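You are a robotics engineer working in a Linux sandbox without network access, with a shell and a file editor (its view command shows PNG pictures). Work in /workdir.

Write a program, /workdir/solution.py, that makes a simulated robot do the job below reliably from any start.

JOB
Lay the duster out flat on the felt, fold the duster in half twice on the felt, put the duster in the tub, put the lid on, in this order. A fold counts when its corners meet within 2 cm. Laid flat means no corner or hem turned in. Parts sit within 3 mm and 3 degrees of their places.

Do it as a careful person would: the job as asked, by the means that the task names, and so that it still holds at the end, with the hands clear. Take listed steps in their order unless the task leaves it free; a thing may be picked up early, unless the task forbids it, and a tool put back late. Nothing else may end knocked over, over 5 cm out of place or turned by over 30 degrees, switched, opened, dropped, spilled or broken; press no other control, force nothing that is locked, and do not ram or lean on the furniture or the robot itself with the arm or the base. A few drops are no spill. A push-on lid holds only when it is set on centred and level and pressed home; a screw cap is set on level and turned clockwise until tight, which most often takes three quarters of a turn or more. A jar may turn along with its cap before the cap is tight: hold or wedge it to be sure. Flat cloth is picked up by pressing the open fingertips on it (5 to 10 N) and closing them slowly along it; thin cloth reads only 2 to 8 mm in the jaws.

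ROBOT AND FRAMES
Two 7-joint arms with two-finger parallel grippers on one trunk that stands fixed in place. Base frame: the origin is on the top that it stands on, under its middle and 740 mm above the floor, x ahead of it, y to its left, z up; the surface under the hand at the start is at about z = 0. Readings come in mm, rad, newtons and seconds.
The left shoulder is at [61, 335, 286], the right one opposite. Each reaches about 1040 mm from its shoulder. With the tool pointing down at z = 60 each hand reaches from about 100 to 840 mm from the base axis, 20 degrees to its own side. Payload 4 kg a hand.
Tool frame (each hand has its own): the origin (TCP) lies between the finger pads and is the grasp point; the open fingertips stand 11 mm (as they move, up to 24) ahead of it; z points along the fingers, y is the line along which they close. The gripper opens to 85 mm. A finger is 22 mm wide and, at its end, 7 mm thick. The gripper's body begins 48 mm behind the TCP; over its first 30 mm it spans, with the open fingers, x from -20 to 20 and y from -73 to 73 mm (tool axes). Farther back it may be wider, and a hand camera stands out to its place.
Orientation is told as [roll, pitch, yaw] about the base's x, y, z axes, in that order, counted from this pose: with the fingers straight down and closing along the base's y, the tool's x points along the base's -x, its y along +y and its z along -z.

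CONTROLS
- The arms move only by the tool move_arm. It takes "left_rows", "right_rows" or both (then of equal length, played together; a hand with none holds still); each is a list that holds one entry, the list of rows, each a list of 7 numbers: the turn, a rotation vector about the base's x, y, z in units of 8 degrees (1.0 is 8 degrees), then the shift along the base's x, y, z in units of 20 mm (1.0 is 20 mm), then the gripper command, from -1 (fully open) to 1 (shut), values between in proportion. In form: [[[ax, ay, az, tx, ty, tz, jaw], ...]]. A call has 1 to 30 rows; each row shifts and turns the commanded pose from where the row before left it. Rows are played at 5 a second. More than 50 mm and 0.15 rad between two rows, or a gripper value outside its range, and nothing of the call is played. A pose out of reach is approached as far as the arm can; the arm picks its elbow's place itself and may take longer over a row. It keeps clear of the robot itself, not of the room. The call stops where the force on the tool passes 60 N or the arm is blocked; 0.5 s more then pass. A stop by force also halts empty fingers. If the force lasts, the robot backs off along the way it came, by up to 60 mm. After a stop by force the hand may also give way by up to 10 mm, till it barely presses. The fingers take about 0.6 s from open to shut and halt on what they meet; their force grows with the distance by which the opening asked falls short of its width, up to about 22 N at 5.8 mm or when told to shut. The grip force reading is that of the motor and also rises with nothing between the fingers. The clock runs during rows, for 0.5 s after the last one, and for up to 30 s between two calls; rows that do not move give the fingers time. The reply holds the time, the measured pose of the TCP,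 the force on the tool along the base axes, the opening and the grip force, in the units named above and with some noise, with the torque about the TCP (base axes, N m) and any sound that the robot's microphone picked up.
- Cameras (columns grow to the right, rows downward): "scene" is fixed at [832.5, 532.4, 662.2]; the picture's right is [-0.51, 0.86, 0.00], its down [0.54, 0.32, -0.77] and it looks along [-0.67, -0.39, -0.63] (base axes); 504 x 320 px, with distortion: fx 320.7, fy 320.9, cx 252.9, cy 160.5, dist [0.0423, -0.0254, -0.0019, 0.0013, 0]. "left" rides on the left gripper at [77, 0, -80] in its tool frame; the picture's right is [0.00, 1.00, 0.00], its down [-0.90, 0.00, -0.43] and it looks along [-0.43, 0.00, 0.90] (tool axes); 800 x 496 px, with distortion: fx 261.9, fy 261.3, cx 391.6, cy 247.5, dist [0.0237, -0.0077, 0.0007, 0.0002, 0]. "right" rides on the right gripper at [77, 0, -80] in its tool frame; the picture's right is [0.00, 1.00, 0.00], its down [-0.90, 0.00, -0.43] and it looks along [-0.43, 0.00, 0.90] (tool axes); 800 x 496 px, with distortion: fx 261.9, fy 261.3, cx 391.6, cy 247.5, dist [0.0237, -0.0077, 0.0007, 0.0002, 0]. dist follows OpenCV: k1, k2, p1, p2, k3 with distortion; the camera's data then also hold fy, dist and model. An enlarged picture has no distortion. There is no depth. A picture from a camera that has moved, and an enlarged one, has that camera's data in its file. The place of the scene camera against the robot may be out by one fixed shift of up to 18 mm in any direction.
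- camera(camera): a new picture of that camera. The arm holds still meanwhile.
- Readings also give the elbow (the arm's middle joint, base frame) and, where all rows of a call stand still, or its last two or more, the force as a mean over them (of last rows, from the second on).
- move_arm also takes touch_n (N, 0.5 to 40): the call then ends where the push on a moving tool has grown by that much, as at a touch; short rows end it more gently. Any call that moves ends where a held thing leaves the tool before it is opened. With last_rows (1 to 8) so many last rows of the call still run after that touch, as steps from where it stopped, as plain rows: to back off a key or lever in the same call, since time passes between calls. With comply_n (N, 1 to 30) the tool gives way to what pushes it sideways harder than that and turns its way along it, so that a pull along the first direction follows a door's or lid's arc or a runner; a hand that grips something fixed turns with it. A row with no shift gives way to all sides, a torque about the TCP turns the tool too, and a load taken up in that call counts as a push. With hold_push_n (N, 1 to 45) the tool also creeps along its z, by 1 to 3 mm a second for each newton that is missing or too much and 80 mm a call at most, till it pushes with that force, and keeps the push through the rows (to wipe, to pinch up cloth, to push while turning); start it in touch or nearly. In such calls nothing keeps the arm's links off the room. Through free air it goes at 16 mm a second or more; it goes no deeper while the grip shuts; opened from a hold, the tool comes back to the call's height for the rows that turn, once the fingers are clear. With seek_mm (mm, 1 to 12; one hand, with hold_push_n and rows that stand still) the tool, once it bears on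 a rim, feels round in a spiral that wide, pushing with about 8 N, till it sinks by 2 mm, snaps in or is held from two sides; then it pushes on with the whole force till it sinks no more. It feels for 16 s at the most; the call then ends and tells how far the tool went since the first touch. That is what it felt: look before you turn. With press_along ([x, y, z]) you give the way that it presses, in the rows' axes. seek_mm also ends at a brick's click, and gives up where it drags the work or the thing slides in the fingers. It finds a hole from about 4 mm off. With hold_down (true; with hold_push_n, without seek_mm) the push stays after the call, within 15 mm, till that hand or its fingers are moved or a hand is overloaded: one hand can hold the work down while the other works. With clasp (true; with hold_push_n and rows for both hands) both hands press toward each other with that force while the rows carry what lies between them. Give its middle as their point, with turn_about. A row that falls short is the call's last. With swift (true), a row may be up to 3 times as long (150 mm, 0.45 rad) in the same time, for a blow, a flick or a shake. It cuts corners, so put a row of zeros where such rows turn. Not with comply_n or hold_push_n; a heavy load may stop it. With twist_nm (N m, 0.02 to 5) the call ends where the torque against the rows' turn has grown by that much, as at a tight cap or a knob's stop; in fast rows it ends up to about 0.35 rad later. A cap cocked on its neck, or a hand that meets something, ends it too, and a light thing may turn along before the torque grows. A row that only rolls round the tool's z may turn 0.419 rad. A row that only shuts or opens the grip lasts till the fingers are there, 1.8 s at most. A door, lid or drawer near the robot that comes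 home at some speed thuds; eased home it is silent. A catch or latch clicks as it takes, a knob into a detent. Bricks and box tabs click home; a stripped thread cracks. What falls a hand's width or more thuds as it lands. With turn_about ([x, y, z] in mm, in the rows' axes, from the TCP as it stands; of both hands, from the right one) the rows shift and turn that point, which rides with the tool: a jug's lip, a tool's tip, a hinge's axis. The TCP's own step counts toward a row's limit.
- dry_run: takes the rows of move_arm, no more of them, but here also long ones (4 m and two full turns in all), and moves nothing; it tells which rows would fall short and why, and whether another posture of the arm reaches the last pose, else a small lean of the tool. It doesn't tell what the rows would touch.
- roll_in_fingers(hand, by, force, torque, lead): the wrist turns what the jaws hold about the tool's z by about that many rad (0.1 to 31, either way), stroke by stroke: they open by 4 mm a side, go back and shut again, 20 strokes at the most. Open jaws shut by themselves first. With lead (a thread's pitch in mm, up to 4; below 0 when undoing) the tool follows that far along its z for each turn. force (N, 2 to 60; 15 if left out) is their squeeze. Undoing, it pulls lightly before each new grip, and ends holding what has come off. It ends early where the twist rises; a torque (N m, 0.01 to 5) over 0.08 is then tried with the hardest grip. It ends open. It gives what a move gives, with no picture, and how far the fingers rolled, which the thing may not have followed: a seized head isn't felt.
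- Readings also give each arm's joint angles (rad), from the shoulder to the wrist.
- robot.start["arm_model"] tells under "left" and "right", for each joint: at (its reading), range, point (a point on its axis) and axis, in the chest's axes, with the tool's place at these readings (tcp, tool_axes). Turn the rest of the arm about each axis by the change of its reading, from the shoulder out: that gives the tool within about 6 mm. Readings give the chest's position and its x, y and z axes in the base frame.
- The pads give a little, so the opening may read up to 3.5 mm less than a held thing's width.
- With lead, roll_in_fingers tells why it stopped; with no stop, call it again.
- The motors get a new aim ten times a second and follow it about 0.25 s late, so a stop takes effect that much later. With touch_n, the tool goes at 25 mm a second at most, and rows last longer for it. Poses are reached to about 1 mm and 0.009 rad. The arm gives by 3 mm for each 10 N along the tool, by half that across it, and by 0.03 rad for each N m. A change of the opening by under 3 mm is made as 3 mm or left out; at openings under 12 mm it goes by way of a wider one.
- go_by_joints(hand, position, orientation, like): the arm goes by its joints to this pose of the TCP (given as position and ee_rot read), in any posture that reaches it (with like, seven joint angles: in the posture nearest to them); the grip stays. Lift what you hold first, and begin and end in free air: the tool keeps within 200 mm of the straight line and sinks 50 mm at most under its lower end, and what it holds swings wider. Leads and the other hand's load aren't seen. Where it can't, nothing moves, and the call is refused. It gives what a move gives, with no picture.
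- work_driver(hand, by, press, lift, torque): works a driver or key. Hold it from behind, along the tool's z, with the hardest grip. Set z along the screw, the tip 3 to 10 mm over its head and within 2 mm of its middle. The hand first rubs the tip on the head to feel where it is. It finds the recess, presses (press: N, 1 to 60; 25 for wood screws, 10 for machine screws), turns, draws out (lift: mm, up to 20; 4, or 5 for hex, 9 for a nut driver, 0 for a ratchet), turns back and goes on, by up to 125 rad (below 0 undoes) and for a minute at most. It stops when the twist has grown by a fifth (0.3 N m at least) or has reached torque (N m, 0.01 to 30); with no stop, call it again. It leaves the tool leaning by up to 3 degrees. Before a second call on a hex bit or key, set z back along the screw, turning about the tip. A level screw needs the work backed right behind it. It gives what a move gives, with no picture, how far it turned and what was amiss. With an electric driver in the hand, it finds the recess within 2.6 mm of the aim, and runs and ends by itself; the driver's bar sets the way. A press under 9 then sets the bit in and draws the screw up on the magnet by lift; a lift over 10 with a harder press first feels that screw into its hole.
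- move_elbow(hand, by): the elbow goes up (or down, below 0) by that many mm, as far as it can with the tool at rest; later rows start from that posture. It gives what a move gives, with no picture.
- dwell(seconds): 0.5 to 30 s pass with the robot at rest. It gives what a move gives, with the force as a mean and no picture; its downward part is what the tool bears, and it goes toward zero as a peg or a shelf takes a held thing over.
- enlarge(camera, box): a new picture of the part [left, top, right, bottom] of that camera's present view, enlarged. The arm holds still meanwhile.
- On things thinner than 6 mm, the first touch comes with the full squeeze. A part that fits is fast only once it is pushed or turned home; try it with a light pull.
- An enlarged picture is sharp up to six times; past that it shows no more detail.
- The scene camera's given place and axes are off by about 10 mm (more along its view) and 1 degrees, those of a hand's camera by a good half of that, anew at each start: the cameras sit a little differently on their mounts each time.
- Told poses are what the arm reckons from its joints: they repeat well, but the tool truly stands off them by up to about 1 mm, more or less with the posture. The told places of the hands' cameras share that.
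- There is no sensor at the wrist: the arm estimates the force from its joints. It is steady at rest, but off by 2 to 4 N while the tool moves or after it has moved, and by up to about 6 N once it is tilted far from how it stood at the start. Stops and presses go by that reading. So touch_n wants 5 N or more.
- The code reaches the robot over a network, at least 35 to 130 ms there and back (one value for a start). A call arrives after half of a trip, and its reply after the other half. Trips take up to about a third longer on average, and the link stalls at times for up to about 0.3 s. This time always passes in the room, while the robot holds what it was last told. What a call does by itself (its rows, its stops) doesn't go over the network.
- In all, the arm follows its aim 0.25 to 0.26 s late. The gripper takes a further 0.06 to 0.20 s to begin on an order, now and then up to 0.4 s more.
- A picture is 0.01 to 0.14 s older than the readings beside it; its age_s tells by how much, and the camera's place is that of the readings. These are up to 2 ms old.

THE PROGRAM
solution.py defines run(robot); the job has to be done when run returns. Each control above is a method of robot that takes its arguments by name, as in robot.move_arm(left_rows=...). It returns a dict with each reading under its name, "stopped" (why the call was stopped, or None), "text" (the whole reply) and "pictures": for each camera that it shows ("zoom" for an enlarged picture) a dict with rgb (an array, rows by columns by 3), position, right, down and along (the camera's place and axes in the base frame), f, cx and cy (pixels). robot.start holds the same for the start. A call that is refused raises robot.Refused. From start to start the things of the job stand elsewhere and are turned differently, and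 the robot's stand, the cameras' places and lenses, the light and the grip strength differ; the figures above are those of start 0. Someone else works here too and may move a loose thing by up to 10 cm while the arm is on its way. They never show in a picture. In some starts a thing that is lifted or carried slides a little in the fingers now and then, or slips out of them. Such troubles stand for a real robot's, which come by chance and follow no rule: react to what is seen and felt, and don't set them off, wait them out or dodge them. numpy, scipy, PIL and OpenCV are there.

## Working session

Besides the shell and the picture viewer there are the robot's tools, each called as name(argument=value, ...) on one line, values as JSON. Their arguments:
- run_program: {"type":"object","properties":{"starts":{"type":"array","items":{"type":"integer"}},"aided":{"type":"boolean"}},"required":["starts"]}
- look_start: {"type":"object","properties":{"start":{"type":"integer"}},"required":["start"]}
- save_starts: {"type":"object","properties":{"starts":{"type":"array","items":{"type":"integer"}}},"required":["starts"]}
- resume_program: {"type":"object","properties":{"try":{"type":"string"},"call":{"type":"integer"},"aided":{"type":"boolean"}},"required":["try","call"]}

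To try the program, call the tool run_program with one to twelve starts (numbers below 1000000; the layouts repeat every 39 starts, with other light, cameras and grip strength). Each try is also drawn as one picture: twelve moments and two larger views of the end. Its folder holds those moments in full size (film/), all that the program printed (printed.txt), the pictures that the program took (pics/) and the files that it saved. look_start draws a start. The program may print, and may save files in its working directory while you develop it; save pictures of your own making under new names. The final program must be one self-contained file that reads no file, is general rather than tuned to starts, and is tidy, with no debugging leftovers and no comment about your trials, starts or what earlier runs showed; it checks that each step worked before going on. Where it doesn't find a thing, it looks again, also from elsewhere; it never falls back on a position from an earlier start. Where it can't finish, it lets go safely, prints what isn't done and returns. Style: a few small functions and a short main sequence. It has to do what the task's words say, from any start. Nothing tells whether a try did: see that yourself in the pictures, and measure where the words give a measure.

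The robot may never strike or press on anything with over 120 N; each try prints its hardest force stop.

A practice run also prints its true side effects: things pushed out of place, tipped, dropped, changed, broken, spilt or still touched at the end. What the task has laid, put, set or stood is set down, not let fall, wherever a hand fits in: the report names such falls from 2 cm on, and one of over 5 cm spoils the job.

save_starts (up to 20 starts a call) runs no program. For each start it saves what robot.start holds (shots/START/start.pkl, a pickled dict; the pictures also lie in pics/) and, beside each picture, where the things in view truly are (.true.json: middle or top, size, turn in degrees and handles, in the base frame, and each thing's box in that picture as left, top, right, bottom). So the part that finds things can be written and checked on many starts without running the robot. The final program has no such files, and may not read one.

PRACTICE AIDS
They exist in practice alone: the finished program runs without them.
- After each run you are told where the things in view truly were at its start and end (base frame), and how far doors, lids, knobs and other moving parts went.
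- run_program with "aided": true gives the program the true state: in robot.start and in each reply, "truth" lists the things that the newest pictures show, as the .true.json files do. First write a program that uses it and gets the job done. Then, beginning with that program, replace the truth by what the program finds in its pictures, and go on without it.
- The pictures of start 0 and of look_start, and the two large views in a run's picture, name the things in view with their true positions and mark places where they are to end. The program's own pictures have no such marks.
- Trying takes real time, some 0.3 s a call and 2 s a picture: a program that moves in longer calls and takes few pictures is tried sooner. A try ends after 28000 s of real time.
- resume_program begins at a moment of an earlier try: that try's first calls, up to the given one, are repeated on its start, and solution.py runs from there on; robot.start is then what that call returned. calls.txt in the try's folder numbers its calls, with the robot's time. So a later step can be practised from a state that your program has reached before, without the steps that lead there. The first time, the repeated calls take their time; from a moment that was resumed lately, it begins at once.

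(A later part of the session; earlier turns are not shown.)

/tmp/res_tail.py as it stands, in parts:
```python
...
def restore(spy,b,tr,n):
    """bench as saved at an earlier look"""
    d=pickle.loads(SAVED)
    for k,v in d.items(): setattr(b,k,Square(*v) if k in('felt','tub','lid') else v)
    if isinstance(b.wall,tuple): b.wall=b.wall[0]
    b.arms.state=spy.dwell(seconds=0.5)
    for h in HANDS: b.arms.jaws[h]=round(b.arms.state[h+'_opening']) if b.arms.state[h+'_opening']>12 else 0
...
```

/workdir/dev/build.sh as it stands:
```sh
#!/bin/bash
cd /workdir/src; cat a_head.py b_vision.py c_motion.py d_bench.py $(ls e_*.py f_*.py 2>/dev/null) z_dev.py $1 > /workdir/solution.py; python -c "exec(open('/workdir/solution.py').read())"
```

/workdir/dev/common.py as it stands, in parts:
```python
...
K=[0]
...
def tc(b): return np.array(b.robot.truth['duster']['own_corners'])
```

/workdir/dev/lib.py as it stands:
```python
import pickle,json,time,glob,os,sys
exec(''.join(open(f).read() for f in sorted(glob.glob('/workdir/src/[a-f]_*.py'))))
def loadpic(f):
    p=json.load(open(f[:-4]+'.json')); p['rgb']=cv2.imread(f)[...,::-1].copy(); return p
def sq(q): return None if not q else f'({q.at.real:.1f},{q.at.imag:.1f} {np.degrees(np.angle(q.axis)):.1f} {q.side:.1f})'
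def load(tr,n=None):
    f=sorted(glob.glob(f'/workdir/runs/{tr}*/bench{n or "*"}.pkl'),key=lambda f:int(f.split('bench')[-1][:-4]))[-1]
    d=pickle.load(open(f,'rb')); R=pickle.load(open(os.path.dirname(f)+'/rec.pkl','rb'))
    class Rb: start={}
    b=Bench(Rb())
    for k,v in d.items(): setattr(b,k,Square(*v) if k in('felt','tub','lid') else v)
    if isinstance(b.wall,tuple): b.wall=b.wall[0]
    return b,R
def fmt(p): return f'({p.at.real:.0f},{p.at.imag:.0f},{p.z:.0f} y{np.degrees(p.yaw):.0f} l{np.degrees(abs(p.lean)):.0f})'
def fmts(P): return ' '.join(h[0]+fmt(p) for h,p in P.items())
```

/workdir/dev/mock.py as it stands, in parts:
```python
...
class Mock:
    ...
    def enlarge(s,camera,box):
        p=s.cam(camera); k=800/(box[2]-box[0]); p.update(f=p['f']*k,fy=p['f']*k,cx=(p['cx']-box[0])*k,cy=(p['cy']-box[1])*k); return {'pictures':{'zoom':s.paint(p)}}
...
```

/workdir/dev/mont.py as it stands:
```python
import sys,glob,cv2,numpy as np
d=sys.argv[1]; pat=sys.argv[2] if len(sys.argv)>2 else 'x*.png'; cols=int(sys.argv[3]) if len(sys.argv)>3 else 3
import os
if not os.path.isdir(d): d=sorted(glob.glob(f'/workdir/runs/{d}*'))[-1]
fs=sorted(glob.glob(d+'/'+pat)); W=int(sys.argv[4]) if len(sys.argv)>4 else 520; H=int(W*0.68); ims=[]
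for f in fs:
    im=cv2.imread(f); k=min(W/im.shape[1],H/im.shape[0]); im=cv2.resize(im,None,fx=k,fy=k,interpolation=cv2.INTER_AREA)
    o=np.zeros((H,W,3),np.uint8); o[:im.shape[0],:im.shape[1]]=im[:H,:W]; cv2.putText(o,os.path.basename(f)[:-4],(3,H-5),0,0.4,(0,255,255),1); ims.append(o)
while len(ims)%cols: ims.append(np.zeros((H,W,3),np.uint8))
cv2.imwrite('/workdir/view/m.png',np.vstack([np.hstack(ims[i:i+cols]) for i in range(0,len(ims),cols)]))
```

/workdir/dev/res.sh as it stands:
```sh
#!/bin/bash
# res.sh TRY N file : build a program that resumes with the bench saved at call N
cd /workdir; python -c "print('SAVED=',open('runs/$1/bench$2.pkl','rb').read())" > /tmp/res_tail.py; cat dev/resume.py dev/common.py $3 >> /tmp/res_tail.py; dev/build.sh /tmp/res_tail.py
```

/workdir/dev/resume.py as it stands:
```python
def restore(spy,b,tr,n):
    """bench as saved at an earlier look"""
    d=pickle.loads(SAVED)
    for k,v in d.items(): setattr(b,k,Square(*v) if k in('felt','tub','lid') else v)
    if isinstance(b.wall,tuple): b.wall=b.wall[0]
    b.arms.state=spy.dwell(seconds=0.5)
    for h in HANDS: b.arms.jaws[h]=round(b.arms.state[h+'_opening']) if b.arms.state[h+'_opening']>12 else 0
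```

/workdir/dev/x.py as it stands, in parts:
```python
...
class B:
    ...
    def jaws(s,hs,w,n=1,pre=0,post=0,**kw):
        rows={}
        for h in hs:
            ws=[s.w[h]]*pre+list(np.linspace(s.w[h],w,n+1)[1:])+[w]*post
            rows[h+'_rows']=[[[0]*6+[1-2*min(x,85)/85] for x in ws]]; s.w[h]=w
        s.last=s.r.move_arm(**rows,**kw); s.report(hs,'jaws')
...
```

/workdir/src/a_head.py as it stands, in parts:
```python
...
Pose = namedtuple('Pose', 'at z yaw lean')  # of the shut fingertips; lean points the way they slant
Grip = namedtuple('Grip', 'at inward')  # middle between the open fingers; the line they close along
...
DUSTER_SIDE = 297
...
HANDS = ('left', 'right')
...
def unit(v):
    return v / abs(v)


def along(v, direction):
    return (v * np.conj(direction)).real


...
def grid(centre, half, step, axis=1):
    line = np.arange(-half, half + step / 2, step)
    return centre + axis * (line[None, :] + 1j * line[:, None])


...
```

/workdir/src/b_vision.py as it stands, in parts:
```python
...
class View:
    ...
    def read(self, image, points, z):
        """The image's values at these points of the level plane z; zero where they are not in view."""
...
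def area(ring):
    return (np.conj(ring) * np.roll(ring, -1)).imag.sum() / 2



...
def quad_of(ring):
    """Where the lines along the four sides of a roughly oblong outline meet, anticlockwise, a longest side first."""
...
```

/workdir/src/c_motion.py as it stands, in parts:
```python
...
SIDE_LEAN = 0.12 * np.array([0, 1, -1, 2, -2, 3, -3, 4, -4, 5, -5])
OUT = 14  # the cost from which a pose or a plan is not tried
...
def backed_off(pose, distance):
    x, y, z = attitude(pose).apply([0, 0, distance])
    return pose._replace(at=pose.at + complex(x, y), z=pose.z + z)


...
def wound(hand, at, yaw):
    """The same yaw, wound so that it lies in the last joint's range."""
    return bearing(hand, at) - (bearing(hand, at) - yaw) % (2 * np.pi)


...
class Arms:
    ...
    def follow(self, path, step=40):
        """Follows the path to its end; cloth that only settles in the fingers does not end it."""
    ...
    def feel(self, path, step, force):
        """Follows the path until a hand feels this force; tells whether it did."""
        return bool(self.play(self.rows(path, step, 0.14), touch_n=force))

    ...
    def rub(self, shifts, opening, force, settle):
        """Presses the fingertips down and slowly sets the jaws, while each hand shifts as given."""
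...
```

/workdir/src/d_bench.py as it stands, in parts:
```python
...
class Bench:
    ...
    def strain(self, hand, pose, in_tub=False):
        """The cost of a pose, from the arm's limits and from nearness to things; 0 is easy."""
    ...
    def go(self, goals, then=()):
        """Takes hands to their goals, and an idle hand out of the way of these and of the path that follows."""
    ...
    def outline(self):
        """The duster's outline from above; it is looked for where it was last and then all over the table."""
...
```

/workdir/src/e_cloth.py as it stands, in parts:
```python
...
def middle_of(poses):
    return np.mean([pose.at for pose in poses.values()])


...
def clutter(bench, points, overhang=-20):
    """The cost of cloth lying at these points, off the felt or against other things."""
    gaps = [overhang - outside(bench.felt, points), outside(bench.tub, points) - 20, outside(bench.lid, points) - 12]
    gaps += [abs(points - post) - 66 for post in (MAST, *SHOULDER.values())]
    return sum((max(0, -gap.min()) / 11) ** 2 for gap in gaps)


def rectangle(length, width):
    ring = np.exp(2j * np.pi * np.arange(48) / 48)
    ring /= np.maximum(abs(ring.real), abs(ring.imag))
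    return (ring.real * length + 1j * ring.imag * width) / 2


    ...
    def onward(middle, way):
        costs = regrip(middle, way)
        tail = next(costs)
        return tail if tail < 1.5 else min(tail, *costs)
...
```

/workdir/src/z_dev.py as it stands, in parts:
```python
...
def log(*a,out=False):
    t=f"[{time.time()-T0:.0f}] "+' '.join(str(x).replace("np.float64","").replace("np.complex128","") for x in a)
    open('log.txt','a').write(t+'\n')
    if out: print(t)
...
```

View /workdir/view/m.png

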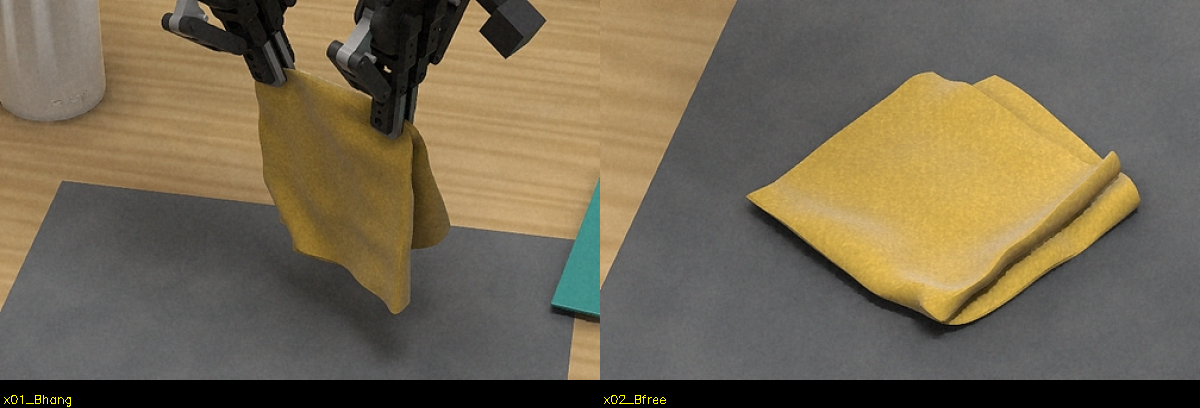

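```bash
cd /workdir; cat >> dev/common.py <<'E'
def own(b,hand,tag,box=(330,215,450,325)):
    im=b.robot.enlarge(camera=hand,box=list(box))['pictures']['zoom']['rgb']; K[0]+=1
    im=np.clip(255*(np.asarray(im)/255.)**0.6,0,255).astype(np.uint8); cv2.imwrite(f'x{K[0]:02d}_{tag}.png',im[...,::-1])
E
cat > dev/e10.py <<'E'
def test(spy,b):
    restore(spy,b,0,0); ring=b.outline(); A=b.arms; h='left'
    C=tc(b)@[1,1j,0]; m=C.mean(); way=unit(C[2]+C[3]-C[0]-C[1]); w=-1j*way; w=w if along(ring.mean()-m,w)>0 else -w
    def st(t):
        own(b,h,t); Z=tc(b)@[1,1j,0]; log(t,np.round(along(Z-m,way)).astype(int).tolist(),A.state[h+'_opening'],A.state[h+'_gripper_force'],out=True)
    for W,F,INS in VAR:
        p=Pose(m+w*INS,0,wound(h,m,np.angle(w)),0j); A.jaws[h]=W; b.go({h:backed_off(p,70)})
        A.follow([{h:backed_off(p,22)}],20); A.feel([{h:backed_off(p,1)}],5,8)
        A.rub({h:0},14,F,6); st(f'w{W}F{F}_14')
        A.rub({h:0},0,F,1); st('shut')
        A.follow([{h:p._replace(z=45)}],10); st('up45')
        A.follow([{h:p._replace(z=8)}],10); A.feel([{h:backed_off(p,1)}],5,8); A.rub({h:0},W+6,5,3); A.follow([{h:p._replace(z=40)}],20); st('undone')
E
(cat dev/e10.py; echo "VAR=[(48,7,16),(48,14,16),(64,7,16)]") > /tmp/e.py; dev/res.sh 037_start2 22 /tmp/e.py; rm -f view/m.png
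```

```text
(no output)
```

resume_program(try="037_start2", call=163, aided=true)

```text
start 2: the program ran to its end; ended at 393 s after 51 calls; force stops 0; side effects: none; picture: runs/041_start2/film.png
truly, at the start (base frame, mm): duster middle [199.0, 77.0, 17.0], its own corners [[311.0, 62.0, 5.0], [261.0, -10.0, 6.0], [125.0, 131.0, 1.0], [252.0, 153.0, 4.0]], 29% lying open; felt top [474.0, 276.0, 0.0], turned 45.0 degrees; duster tub top [768.0, 477.0, 4.0], turned 46.0 degrees; tub middle [768.0, 477.0, 25.0], turned 46.0 degrees; tub lid middle [545.0, 630.0, 17.0], turned -54.0 degrees
truly, at the end (base frame, mm): duster middle [481.0, 288.0, 4.0], its own corners [[407.0, 165.0, 1.0], [409.0, 168.0, 3.0], [388.0, 400.0, 1.0], [406.0, 410.0, 3.0]], 46% lying open; felt top [474.0, 276.0, 0.0], turned 45.0 degrees; duster tub top [768.0, 477.0, 4.0], turned 46.0 degrees; tub middle [768.0, 477.0, 25.0], turned 46.0 degrees; tub lid middle [545.0, 630.0, 17.0], turned -54.0 degrees
[25] w48F7_14 [-128, -125, 126, 129] 14.1 1.7
[34] shut [-128, -123, 123, 127] 2.9 12.9
[40] up45 [-119, -110, 105, 114] 2.4 21.9
[61] undone [-144, -137, 132, 140] 53.7 0.1
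[75] w48F14_14 [-129, -119, 111, 121] 14.1 2.9
[100] shut [-127, -113, 108, 117] 6.4 8.2
[109] up45 [-102, -84, 101, 112] 4.0 2.9
[129] undone [-135, -124, 131, 141] 54.3 0.1
[149] w64F7_14 [-108, -94, 101, 113] 14.3 1.2
[158] shut [-104, -88, 91, 104] 3.3 15.2
[164] up45 [-86, -68, 73, 88] 3.3 15.5
[191] undone [-125, -122, 110, 120] 70.4 0.0
[191] end t 392.3 calls 51 [(0.49)]
```

```bash
cd /workdir; python dev/mont.py 041 'x*.png' 4 440
```

```text
(no output)
```

View /workdir/view/m.png

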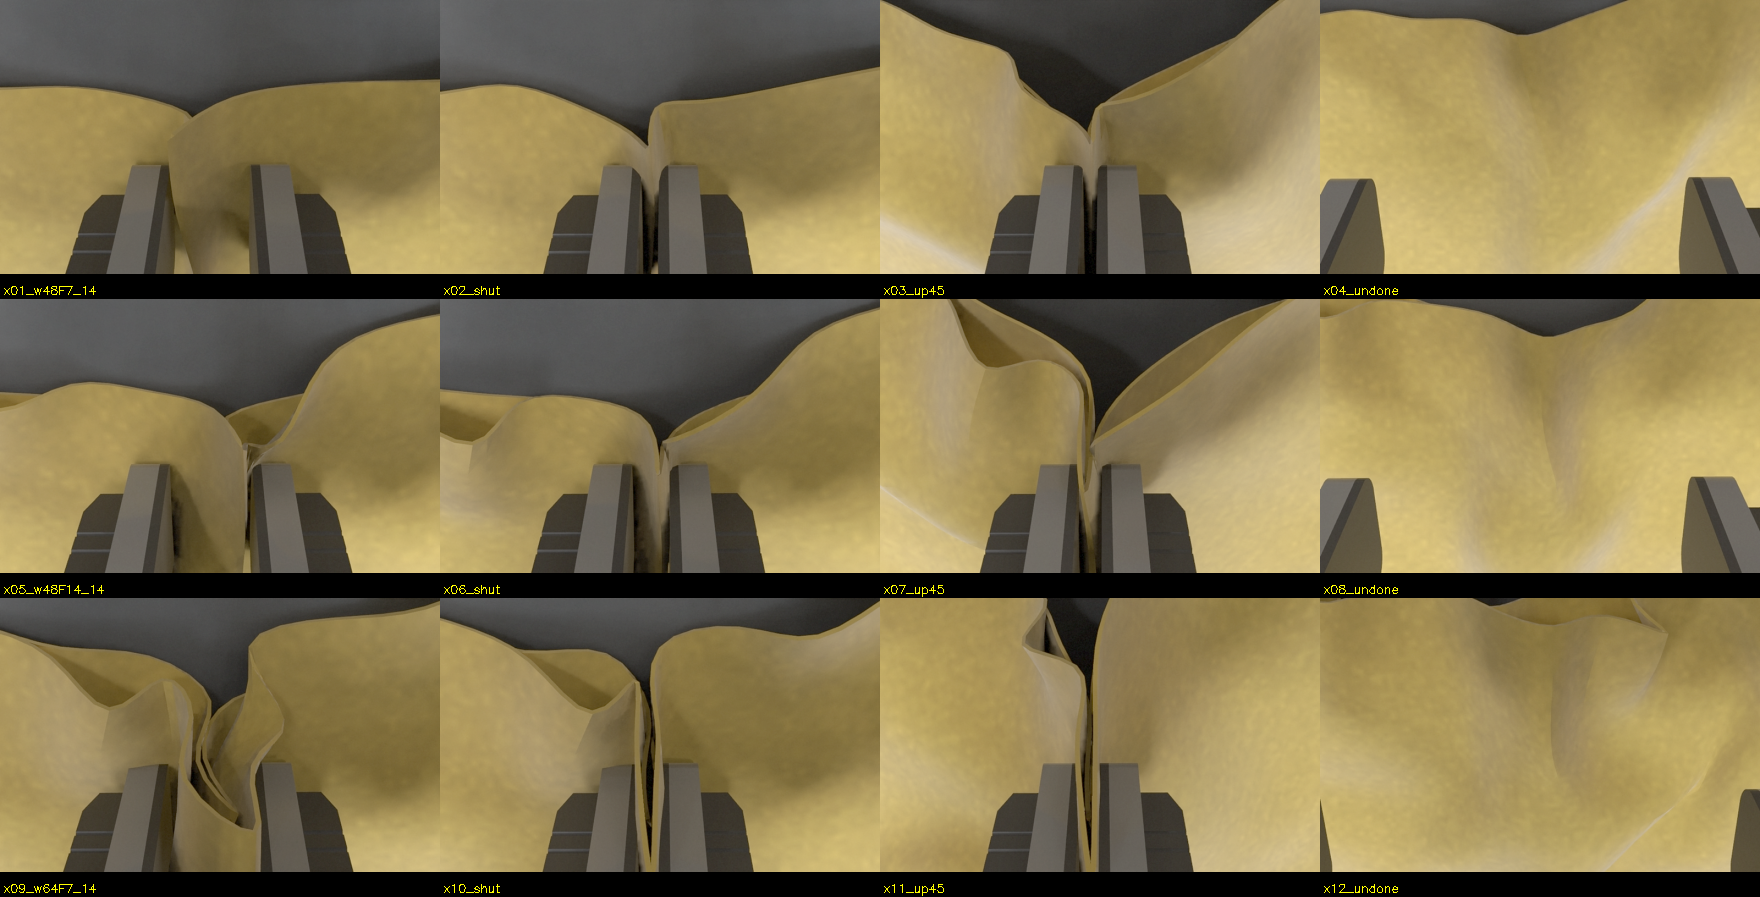

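```bash
cd /workdir; cat > src/f_finish.py <<'E'


# ---------------------------------------------------------------- folding

HALF = DUSTER_SIDE / 2
FOLD_PATH = ((-185, 165), (-175, 135), (-110, 100), (-55, 55), (-20, 25), (0, 10))  # (ahead of the end, height)


def carried(held, to, turn, z):
    """The hands' poses after they are taken to that middle and turned about it, together."""
    spin = np.exp(1j * turn)
    return {hand: Pose(to + (pose.at - middle_of(held)) * spin, z, pose.yaw + turn, pose.lean * spin) for hand, pose in held.items()}


def steady_stances(bench, stops, limit):
    """(cost, first poses) with one sideways lean for each hand that serves at all the stops."""
    cost, leans = 0, {}
    for hand in stops[0]:
        best = limit, 0
        for lean in SIDE_LEAN:
            worst = 40 * lean ** 2
            for pose in (stop[hand] for stop in stops):
                if worst < best[0]:
                    worst = max(worst, 40 * lean ** 2 + bench.strain(hand, pose._replace(lean=pose.lean + lean * np.exp(1j * pose.yaw))))
            best = min(best, (worst, lean), key=cost_of)
        cost, leans[hand] = cost + best[0], best[1]
        if cost >= limit:
            return np.inf, None
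    leant = [{hand: pose._replace(lean=pose.lean + leans[hand] * np.exp(1j * pose.yaw)) for hand, pose in stop.items()} for stop in stops]
    return cost + max(map(crowding, leant)), leant[0]


def holds_of(grips):
    """Every way to share the grips out among upright hands."""
    for hands, sides in product(permutations(HANDS, len(grips)), product((1j, -1j), repeat=len(grips))):
        yield {hand: Pose(grip.at, 0, wound(hand, grip.at, np.angle(grip.inward * side)), 0j) for hand, grip, side in zip(hands, grips, sides)}


def fold_cost(bench, held, ahead, middle, way, limit):
    """(cost, pinching poses) for a fold by this hold that ends with its middle there, facing that way."""
    end, turn = middle + way * 62, np.angle(way / ahead)
    stops = [held] + [carried(held, end + way * s, turn, z) for s, z in (FOLD_PATH[-1], FOLD_PATH[0])]
    cost, poses = steady_stances(bench, stops, limit)
    return cost + abs(turn) / 2 + abs(end - 90 * way - middle_of(held)) / 400, poses


def fold_plans(bench, creases, spots):
    """(cost, pinching poses, path, way)s for the folds along these creases, the best first."""
    plans, limit = [], OUT
    holds = [(held, grips[0].inward * side) for grips in creases for held in holds_of(grips) for side in (1, -1)
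             if steady_stances(bench, [held], OUT)[0] < OUT]
    for (spot_cost, middle, way), (held, ahead) in product(spots, holds):
        if spot_cost < limit and along(way, ahead) > -0.1:
            cost, poses = fold_cost(bench, held, ahead, middle, way, limit - spot_cost)
            if spot_cost + cost < limit:
                plans.append((spot_cost + cost, poses, ahead, middle, way))
                limit = min(limit, spot_cost + cost + 1.5)
    return sorted(plans, key=cost_of)


def fold_path(held, ahead, middle, way):
    end, turn = middle + way * 62, np.angle(way / ahead)
    start, above = middle_of(held), end + way * FOLD_PATH[0][0]
    rise = [carried(held, start + (above - start) * share, turn * share, z) for share, z in ((0, 100), (0, 165), (0.5, 165))]
    return rise + [carried(held, end + way * s, turn, z) for s, z in FOLD_PATH]


def spots_for(bench, length, width, onward):
    """(cost, middle, way)s for cloth of this size on the felt; onward(middle, way) costs the next step."""
    spots, shape = [], rectangle(length + 20, width + 10)
    for way in bench.felt.axis * np.exp(2j * np.pi * np.arange(12) / 12):
        for middle in grid(bench.felt.at, 105, 52.5, bench.felt.axis).ravel():
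            cost = clutter(bench, middle + way * shape, -10)
            if cost < 3:
                spots.append((cost + onward(middle, way), middle, way))
    return sorted(spots, key=cost_of)


def second_fold_cost(bench, middle, way):
    best = OUT
    for held in holds_of([Grip(middle + side * 56 * way, 1j * way) for side in (1, -1)]):
        for ahead, shift in product((1j * way, -1j * way), (0, -60)):
            best = min(best, fold_cost(bench, held, ahead, middle + shift * ahead, ahead, best)[0])
    return best


def crease_grips(quad):
    """Grips at both ends of the line that halves the first side square; the fingers close across it."""
    way, start = 1j * unit(quad[1] - quad[0]), quad[:2].mean()
    depth = along(quad[2:].mean() - start, way)
    return [Grip(start + 18 * way, 1j * way), Grip(start + (depth - 18) * way, 1j * way)]


def middle_grips(quad):
    start, end = quad[:2].mean(), quad[2:].mean()
    way = unit(end - start)
    return [Grip(start + 18 * way, 1j * way), Grip(end - 18 * way, 1j * way)]
E
cat > /tmp/t1.py <<'E'
exec(open('/workdir/dev/lib.py').read())
for tr,n in (('036',48),('025_start11',None)):
    b,R=load(tr,n); ring=[r for r in R if area(r['ring'])>0.9*297**2][-1]['ring']; quad=quad_of(ring)
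    L=lambda m,w=1:complex(np.round((m-b.felt.at)/b.felt.axis))
    D=lambda w:round(np.degrees(np.angle(w/b.felt.axis)))
    t=time.time(); S=spots_for(b,HALF,297,lambda m,w:second_fold_cost(b,m,w)); print(len(S),time.time()-t,[(round(float(c),1),L(m),D(w)) for c,m,w in S[:12]])
    t=time.time(); P=fold_plans(b,[middle_grips(quad),middle_grips(np.roll(quad,1))],S); print(time.time()-t)
    for c,poses,ahead,m,w in P[:3]: print(round(c,1),fmts(poses),D(ahead),L(m),D(w))
    c,poses,ahead,m,w=P[0]
    t=time.time(); S=spots_for(b,HALF,HALF,lambda m,w:abs(np.angle((b.tub.at-m)/w))/2); G=[Grip(m+s*56*w,1j*w) for s in (1,-1)]
    P=fold_plans(b,[G],S); print(time.time()-t)
    for c,poses,ahead,m,w in P[:3]: print(round(c,1),fmts(poses),D(ahead),L(m),D(w))
E
python /tmp/t1.py
```

```text
80 8.042901277542114 [(0.7, -52j, 60), (0.7, -52j, -120), (1.4, 0j, 60), (1.4, 0j, -120), (3.4, (-0+52j), 60), (3.4, (-0+52j), -120), (6.4, (52+0j), 0), (6.4, (52+0j), 180), (6.5, (52+0j), -30), (6.5, (52+0j), 150), (6.6, 0j, 30), (6.6, 0j, -150)]
0.09508323669433594
1.2 r(331,179,0 y-133 l0) l(508,366,0 y-133 l0) 91 -52j 60
2.1 r(331,179,0 y-133 l0) l(508,366,0 y-133 l0) 91 0j 60
0.36689043045043945
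0.6 l(496,293,0 y-75 l0) r(525,185,0 y-255 l0) -30 (-52-53j) -30
1.1 l(496,293,0 y-75 l0) r(525,185,0 y-255 l0) -30 (-52-0j) -30
2.1 l(496,293,0 y-75 l0) r(525,185,0 y-255 l0) -30 (-53+53j) -30
68 6.235306262969971 [(1.1, 0j, -30), (1.1, 0j, 150), (1.2, -53j, -60), (1.2, -53j, 120), (2.8, (52+0j), -30), (2.8, (52+0j), 150), (5.4, -53j, -120), (5.4, -53j, 60), (8.0, 0j, 120), (8.0, 0j, -60), (9.6, 0j, -120), (9.6, 0j, 60)]
0.1142730712890625
1.6 l(385,142,0 y-315 l0) r(203,-38,0 y-135 l0) -90 -53j -60
1.6 l(385,142,0 y-135 l0) r(203,-38,0 y-135 l0) -90 -53j -60
2.4 l(385,142,0 y-315 l7) r(203,-38,0 y-135 l0) -90 0j -30
0.818917989730835
3.5 r(353,13,0 y-195 l0) l(245,42,0 y-375 l7) -150 (-52-53j) -150
3.6 r(353,13,0 y-195 l0) l(245,42,0 y-375 l7) 30 (-52-105j) 30
4.1 r(353,13,0 y-195 l0) l(245,42,0 y-375 l7) 30 (-105-53j) 30
```

```bash
cd /workdir; ls; ls src dev; wc -l src/*; cat dev/build.sh
```

```text
dev
pics
runs
shots
solution.py
src
start0
view
dev:
__pycache__
build.sh
col.py
common.py
crn.py
e1.py
e10.py
e2.py
e3.py
e4.py
e5.py
e6.py
e7.py
e8.py
e9.py
lg.sh
lib.py
mast.py
mock.py
mont.py
r1.py
r2.py
r3.py
rec.py
rect.py
res.sh
resume.py
sheet.py
t1.py
t2.py
t3.py
t4.py
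x.py

src:
a_head.py
b_vision.py
c_motion.py
d_bench.py
e_cloth.py
f_finish.py
z_dev.py
   62 src/a_head.py
  195 src/b_vision.py
  201 src/c_motion.py
  186 src/d_bench.py
  260 src/e_cloth.py
   97 src/f_finish.py
   59 src/z_dev.py
 1060 total
#!/bin/bash
cd /workdir/src; cat a_head.py b_vision.py c_motion.py d_bench.py $(ls e_*.py f_*.py 2>/dev/null) z_dev.py $1 > /workdir/solution.py; python -c "exec(open('/workdir/solution.py').read())"
```

```bash
cd /workdir; cat src/a_head.py src/c_motion.py
```

```text
"""Spread the duster on the felt, fold it twice, put it in the tub and put the lid on.

Places and directions on the table are complex numbers (x + iy, mm, base frame); angles are in rad.
"""
from collections import namedtuple
from itertools import permutations, product

import cv2
import numpy as np
from scipy.ndimage import gaussian_filter1d, maximum_filter1d
from scipy.optimize import least_squares
from scipy.spatial.transform import Rotation

Square = namedtuple('Square', 'at axis side')
Kind = namedtuple('Kind', 'name side top edge_colour')  # edge_colour: RGB mix that rises on leaving it
Pose = namedtuple('Pose', 'at z yaw lean')  # of the shut fingertips; lean points the way they slant
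Grip = namedtuple('Grip', 'at inward')  # middle between the open fingers; the line they close along
Corner = namedtuple('Corner', 'at inward angle blunt index')
Lay = namedtuple('Lay', 'length run behind spots')  # what hangs; how far it is drawn; hands to its middle; (cost, middle, way)s
Move = namedtuple('Move', 'grips ahead lay')  # ahead points from the cloth to the side that it is held by

FELT = Kind('felt', 420, 0, (1, 0, -1))
TUB = Kind('tub', 190, 50, (0, 0, -1))
LID = Kind('lid', 192, 10, (2, -2, 0))
SEATED_LID = LID._replace(top=53)
DUSTER_SIDE = 297
FELT_TO_WALL = 540
QUARTERS = 1j ** np.arange(4)

HANDS = ('left', 'right')
OTHER = {'left': 'right', 'right': 'left'}
SHOULDER = {'left': 61 + 335j, 'right': 61 - 335j}
SHOULDER_Z, UPPER_ARM, FOREARM, WRIST_TO_TIP, TCP_TO_TIP, OPEN = 286, 421, 314, 333, 24, 85
MAST = -12 + 0j


class Hitch(Exception):
    """A step went wrong in a way that another try may mend."""


def unit(v):
    return v / abs(v)


def along(v, direction):
    return (v * np.conj(direction)).real


def xyz(at, z):
    return np.stack(np.broadcast_arrays(np.real(at), np.imag(at), z), -1).astype(float)


def grid(centre, half, step, axis=1):
    line = np.arange(-half, half + step / 2, step)
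    return centre + axis * (line[None, :] + 1j * line[:, None])


def outside(square, points):
    """How far the points lie outside the square; below zero inside it."""
    local = (points - square.at) / square.axis
    return np.maximum(abs(local.real), abs(local.imag)) - square.side / 2


# ---------------------------------------------------------------- arms

# Balls (x, y, height over the fingertips, radius) that cover a hand with its camera.
HAND_BALLS = np.array([(0, y * side, z, r) for y, z, r in ((20, 12, 10), (32, 50, 18), (44, 85, 20)) for side in (1, -1)]
                      + [(0, 0, z, 42) for z in (115, 165, 220, 275, 333)]
                      + [(-77, 0, 112, 24), (-60, 20, 195, 30), (-60, -20, 195, 30)], float)
MAST_BALLS = np.array([(-10, 0, 30, 46), (35, 0, 90, 26), (-20, 0, 90, 30), (-70, 0, 90, 26), (-110, 0, 90, 26)]
                      + [(-15 - 0.27 * z, 0, 100 + z, 20) for z in range(30, 700, 45)], float)
BASE_BALLS = np.array([(60, y, z, 48) for y in (330, -330) for z in range(30, 320, 55)], float)
JOINT_7_SENSE = {'left': -1, 'right': 1}
ANY_LEAN = [0j] + [size * np.exp(1j * way) for size in np.arange(0.15, 0.95, 0.15) for way in np.arange(12) * np.pi / 6]
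SIDE_LEAN = 0.12 * np.array([0, 1, -1, 2, -2, 3, -3, 4, -4, 5, -5])
OUT = 14  # the cost from which a pose or a plan is not tried


def tilt(lean):
    return Rotation.from_rotvec([lean.imag, -lean.real, 0])


def attitude(pose):
    return tilt(complex(pose.lean)) * Rotation.from_rotvec([0, 0, pose.yaw])


def backed_off(pose, distance):
    x, y, z = attitude(pose).apply([0, 0, distance])
    return pose._replace(at=pose.at + complex(x, y), z=pose.z + z)


def raised(poses, by):
    return {hand: pose._replace(z=pose.z + by) for hand, pose in poses.items()}


def between(a, b, share):
    return Pose(*(p + (q - p) * share for p, q in zip(a, b)))


def distance(a, b):
    return np.hypot(abs(b.at - a.at), b.z - a.z)


def bearing(hand, at):
    return np.angle(at - SHOULDER[hand])


def wound(hand, at, yaw):
    """The same yaw, wound so that it lies in the last joint's range."""
    return bearing(hand, at) - (bearing(hand, at) - yaw) % (2 * np.pi)


def arm_balls(hand, pose):
    """Balls that cover the hand and the arm with its elbow up, and how far the posture nears the arm's limits."""
    turn = attitude(pose).as_matrix()
    tip, shoulder = xyz(pose.at, pose.z), xyz(SHOULDER[hand], SHOULDER_Z)
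    wrist = tip + turn[:, 2] * WRIST_TO_TIP
    out, span = complex(*(wrist - shoulder)[:2]), np.linalg.norm(wrist - shoulder)
    rise = np.arctan2(wrist[2] - SHOULDER_Z, abs(out)) + np.arccos(
        np.clip((span ** 2 + UPPER_ARM ** 2 - FOREARM ** 2) / (2 * span * UPPER_ARM), -1, 1))
    elbow = shoulder + UPPER_ARM * xyz(unit(out) * np.cos(rise), np.sin(rise))
    bend = np.arccos((elbow - wrist) @ turn[:, 2] / np.linalg.norm(elbow - wrist))
    excess = [(span - 700) / 10, (300 - span) / 15, (bend - 1.85) / 0.06, (-UPPER_ARM * np.cos(rise) - 40) / 25,
              (abs(pose.yaw - np.angle(out) + np.pi) - 2.2) / 0.2, (abs(np.angle(out)) - 2.4) / 0.2]
    links = np.vstack([np.linspace(wrist, elbow, 6)[1:], np.linspace(elbow, shoulder, 7)[1:-1]])
    hand_part = np.c_[tip + HAND_BALLS[:, :3] @ turn.T, HAND_BALLS[:, 3]]
    return np.vstack([hand_part, np.c_[links, np.full(len(links), 46)]]), excess


def gap(a, b):
    return (np.linalg.norm(a[:, None, :3] - b[None, :, :3], axis=2) - a[:, None, 3] - b[None, :, 3]).min()


def crowding(poses):
    """The cost of the two arms being near each other or crossed."""
    if len(poses) < 2:
        return 0
    balls = [arm_balls(hand, pose)[0] for hand, pose in poses.items()]
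    for arm in balls:
        arm[len(HAND_BALLS):, 3] += 20
    ways = {hand: pose.at - SHOULDER[hand] for hand, pose in poses.items()}
    crossed = all(along(SHOULDER[OTHER[hand]] - SHOULDER[hand], 1j * way) * along(poses[OTHER[hand]].at - SHOULDER[hand], 1j * way) < 0
                  for hand, way in ways.items())
    return max(0, (25 - gap(*balls)) / 9) ** 2 + 8 * crossed


class Arms:
    """Moves the hands along paths: lists of {hand: Pose}."""

    def __init__(self, robot):
        self.robot, self.state = robot, robot.start
        self.jaws = {hand: OPEN for hand in HANDS}

    def pose(self, hand):
        turn = Rotation.from_euler('xyz', self.state[hand + '_ee_rot'])
        down = turn.apply([0, 0, -1])
        x, y, z = self.state[hand + '_position'] + TCP_TO_TIP * down
        lean = complex(*down[:2]) / np.sinc(np.arccos(np.clip(-down[2], -1, 1)) / np.pi)
        yaw = (tilt(lean).inv() * turn).as_rotvec()[2]
        near = bearing(hand, complex(x, y)) - np.pi + JOINT_7_SENSE[hand] * self.state[hand + '_joint angles'][6]
        return Pose(complex(x, y), z, near + np.angle(np.exp(1j * (yaw - near))), lean)

    def poses(self, hands=HANDS):
        return {hand: self.pose(hand) for hand in hands}

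    def holds(self, hand):
        return self.jaws[hand] < 8 and self.state[hand + '_opening'] > 0.7

    def rows(self, path, step, turn):
        now, rows = self.poses({hand for stop in path for hand in stop}), {}
        for stop in path:
            goals = {**now, **stop}
            count = max(max(distance(a, b) / step, (abs(b.yaw - a.yaw) + abs(b.lean - a.lean)) / turn)
                        for a, b in zip(now.values(), goals.values()))
            for hand in now:
                poses = [between(now[hand], goals[hand], share) for share in np.linspace(0, 1, int(count) + 2)]
                places = np.array([xyz(*backed_off(pose, TCP_TO_TIP)[:2]) for pose in poses])
                turns = [(attitude(b) * attitude(a).inv()).as_rotvec(degrees=True) for a, b in zip(poses, poses[1:])]
                rows.setdefault(hand, []).extend(
                    np.r_[t / 8, shift / 20, 1 - 2 * self.jaws[hand] / OPEN].tolist() for t, shift in zip(turns, np.diff(places, axis=0)))
            now = goals
        return rows

    def can_follow(self, path):
        for coarse in (1, 2, 4, 8):
            rows = self.rows(path, 120 * coarse, 0.5 * coarse)
            if max(map(len, rows.values())) <= 30:
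                break
        try:
            reply = self.robot.dry_run(**{hand + '_rows': [some] for hand, some in rows.items()})
        except self.robot.Refused:
            return False
        return not any('fall short' in key for key in reply)

    def play(self, rows, **options):
        """Plays the rows; tells why they were stopped, if they were."""
        for first in range(0, max(map(len, rows.values())), 30):
            self.state = self.robot.move_arm(**{hand + '_rows': [some[first:first + 30]] for hand, some in rows.items()}, **options)
            if self.state['stopped']:
                return self.state['stopped']

    def follow(self, path, step=40):
        """Follows the path to its end; cloth that only settles in the fingers does not end it."""
        holders = [hand for hand in HANDS if self.holds(hand)]
        stopped = self.play(self.rows(path, step, 0.14))
        if not all(map(self.holds, holders)):
            raise Hitch('the duster slipped out of the fingers')
        if stopped and holders and 'left the tool' in stopped:
            hand = holders[0]
            now, stops = self.pose(hand), [stop[hand] for stop in path if hand in stop]
            detours = [distance(a, now) + distance(now, b) - distance(a, b) for a, b in zip(stops, stops[1:])] + [10]
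            return self.follow(path[(np.argmin(detours) + 1) % len(detours):], step)
        for hand, goal in path[-1].items():
            pose = self.pose(hand)
            if stopped or abs(pose.at - goal.at) > 8 or abs(pose.z - goal.z) > 15 or abs(pose.yaw - goal.yaw) > 0.1:
                raise Hitch(f'the {hand} hand did not get there: {stopped}')

    def feel(self, path, step, force):
        """Follows the path until a hand feels this force; tells whether it did."""
        return bool(self.play(self.rows(path, step, 0.14), touch_n=force))

    def set_jaws(self, hands, opening):
        self.jaws.update({hand: opening for hand in hands})
        self.play({hand: [[0] * 6 + [1 - 2 * opening / OPEN]] * 2 for hand in hands})

    def rub(self, shifts, opening, force, settle):
        """Presses the fingertips down and slowly sets the jaws, while each hand shifts as given."""
        rows, count = {}, int(max(abs(self.jaws[hand] - opening) for hand in shifts) // 4.5) + 1
        for hand, shift in shifts.items():
            widths = np.r_[[self.jaws[hand]] * settle, np.linspace(self.jaws[hand], opening, count + 1)[1:], [opening] * 2]
            steps = np.r_[[0] * settle, [shift / count] * count, 0, 0] + 0.12 * (-1) ** np.arange(len(widths))
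            rows[hand] = [[0, 0, 0, s.real / 20, s.imag / 20, 0, 1 - 2 * w / OPEN] for s, w in zip(steps + 0j, widths)]
            self.jaws[hand] = opening
        self.play(rows, hold_push_n=force)

    def right_elbows(self, hands):
        for hand in hands:
            wrist = backed_off(self.pose(hand), WRIST_TO_TIP).at
            elbow = complex(*self.state[hand + '_elbow'][:2])
            if abs(along(elbow - SHOULDER[hand], 1j * unit(wrist - SHOULDER[hand]))) > 90:
                try:
                    self.state = self.robot.move_elbow(hand=hand, by=150)
                except self.robot.Refused:
                    pass


def air_way(hand, start, goal, height, swing):
    """Up to the height, across (in a swing round the shoulder, or straight) and down."""
    a, b = (pose._replace(z=max(pose.z, height)) for pose in (start, goal))
    way = [between(a, b, share) for share in np.linspace(0, 1, 4)]
    if swing:
        arc = np.exp(np.linspace(np.log(a.at - SHOULDER[hand]), np.log(b.at - SHOULDER[hand]), 4))
        way = [pose._replace(at=SHOULDER[hand] + at) for pose, at in zip(way, arc)]
    return way + [goal]



def air_paths(now, goals):
    """Paths through the air, the plainest first: the hands together, then one after the other."""
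    for orders in ([None], list(permutations(goals)) * (len(goals) > 1)):
        for height, order, swings in product((130, 300), orders, product((False, True), repeat=len(goals))):
            legs = {hand: air_way(hand, now[hand], goals[hand], height, swing) for hand, swing in zip(goals, swings)}
            yield [{hand: pose} for hand in order for pose in legs[hand]] if order else [dict(zip(legs, stop)) for stop in zip(*legs.values())]
```

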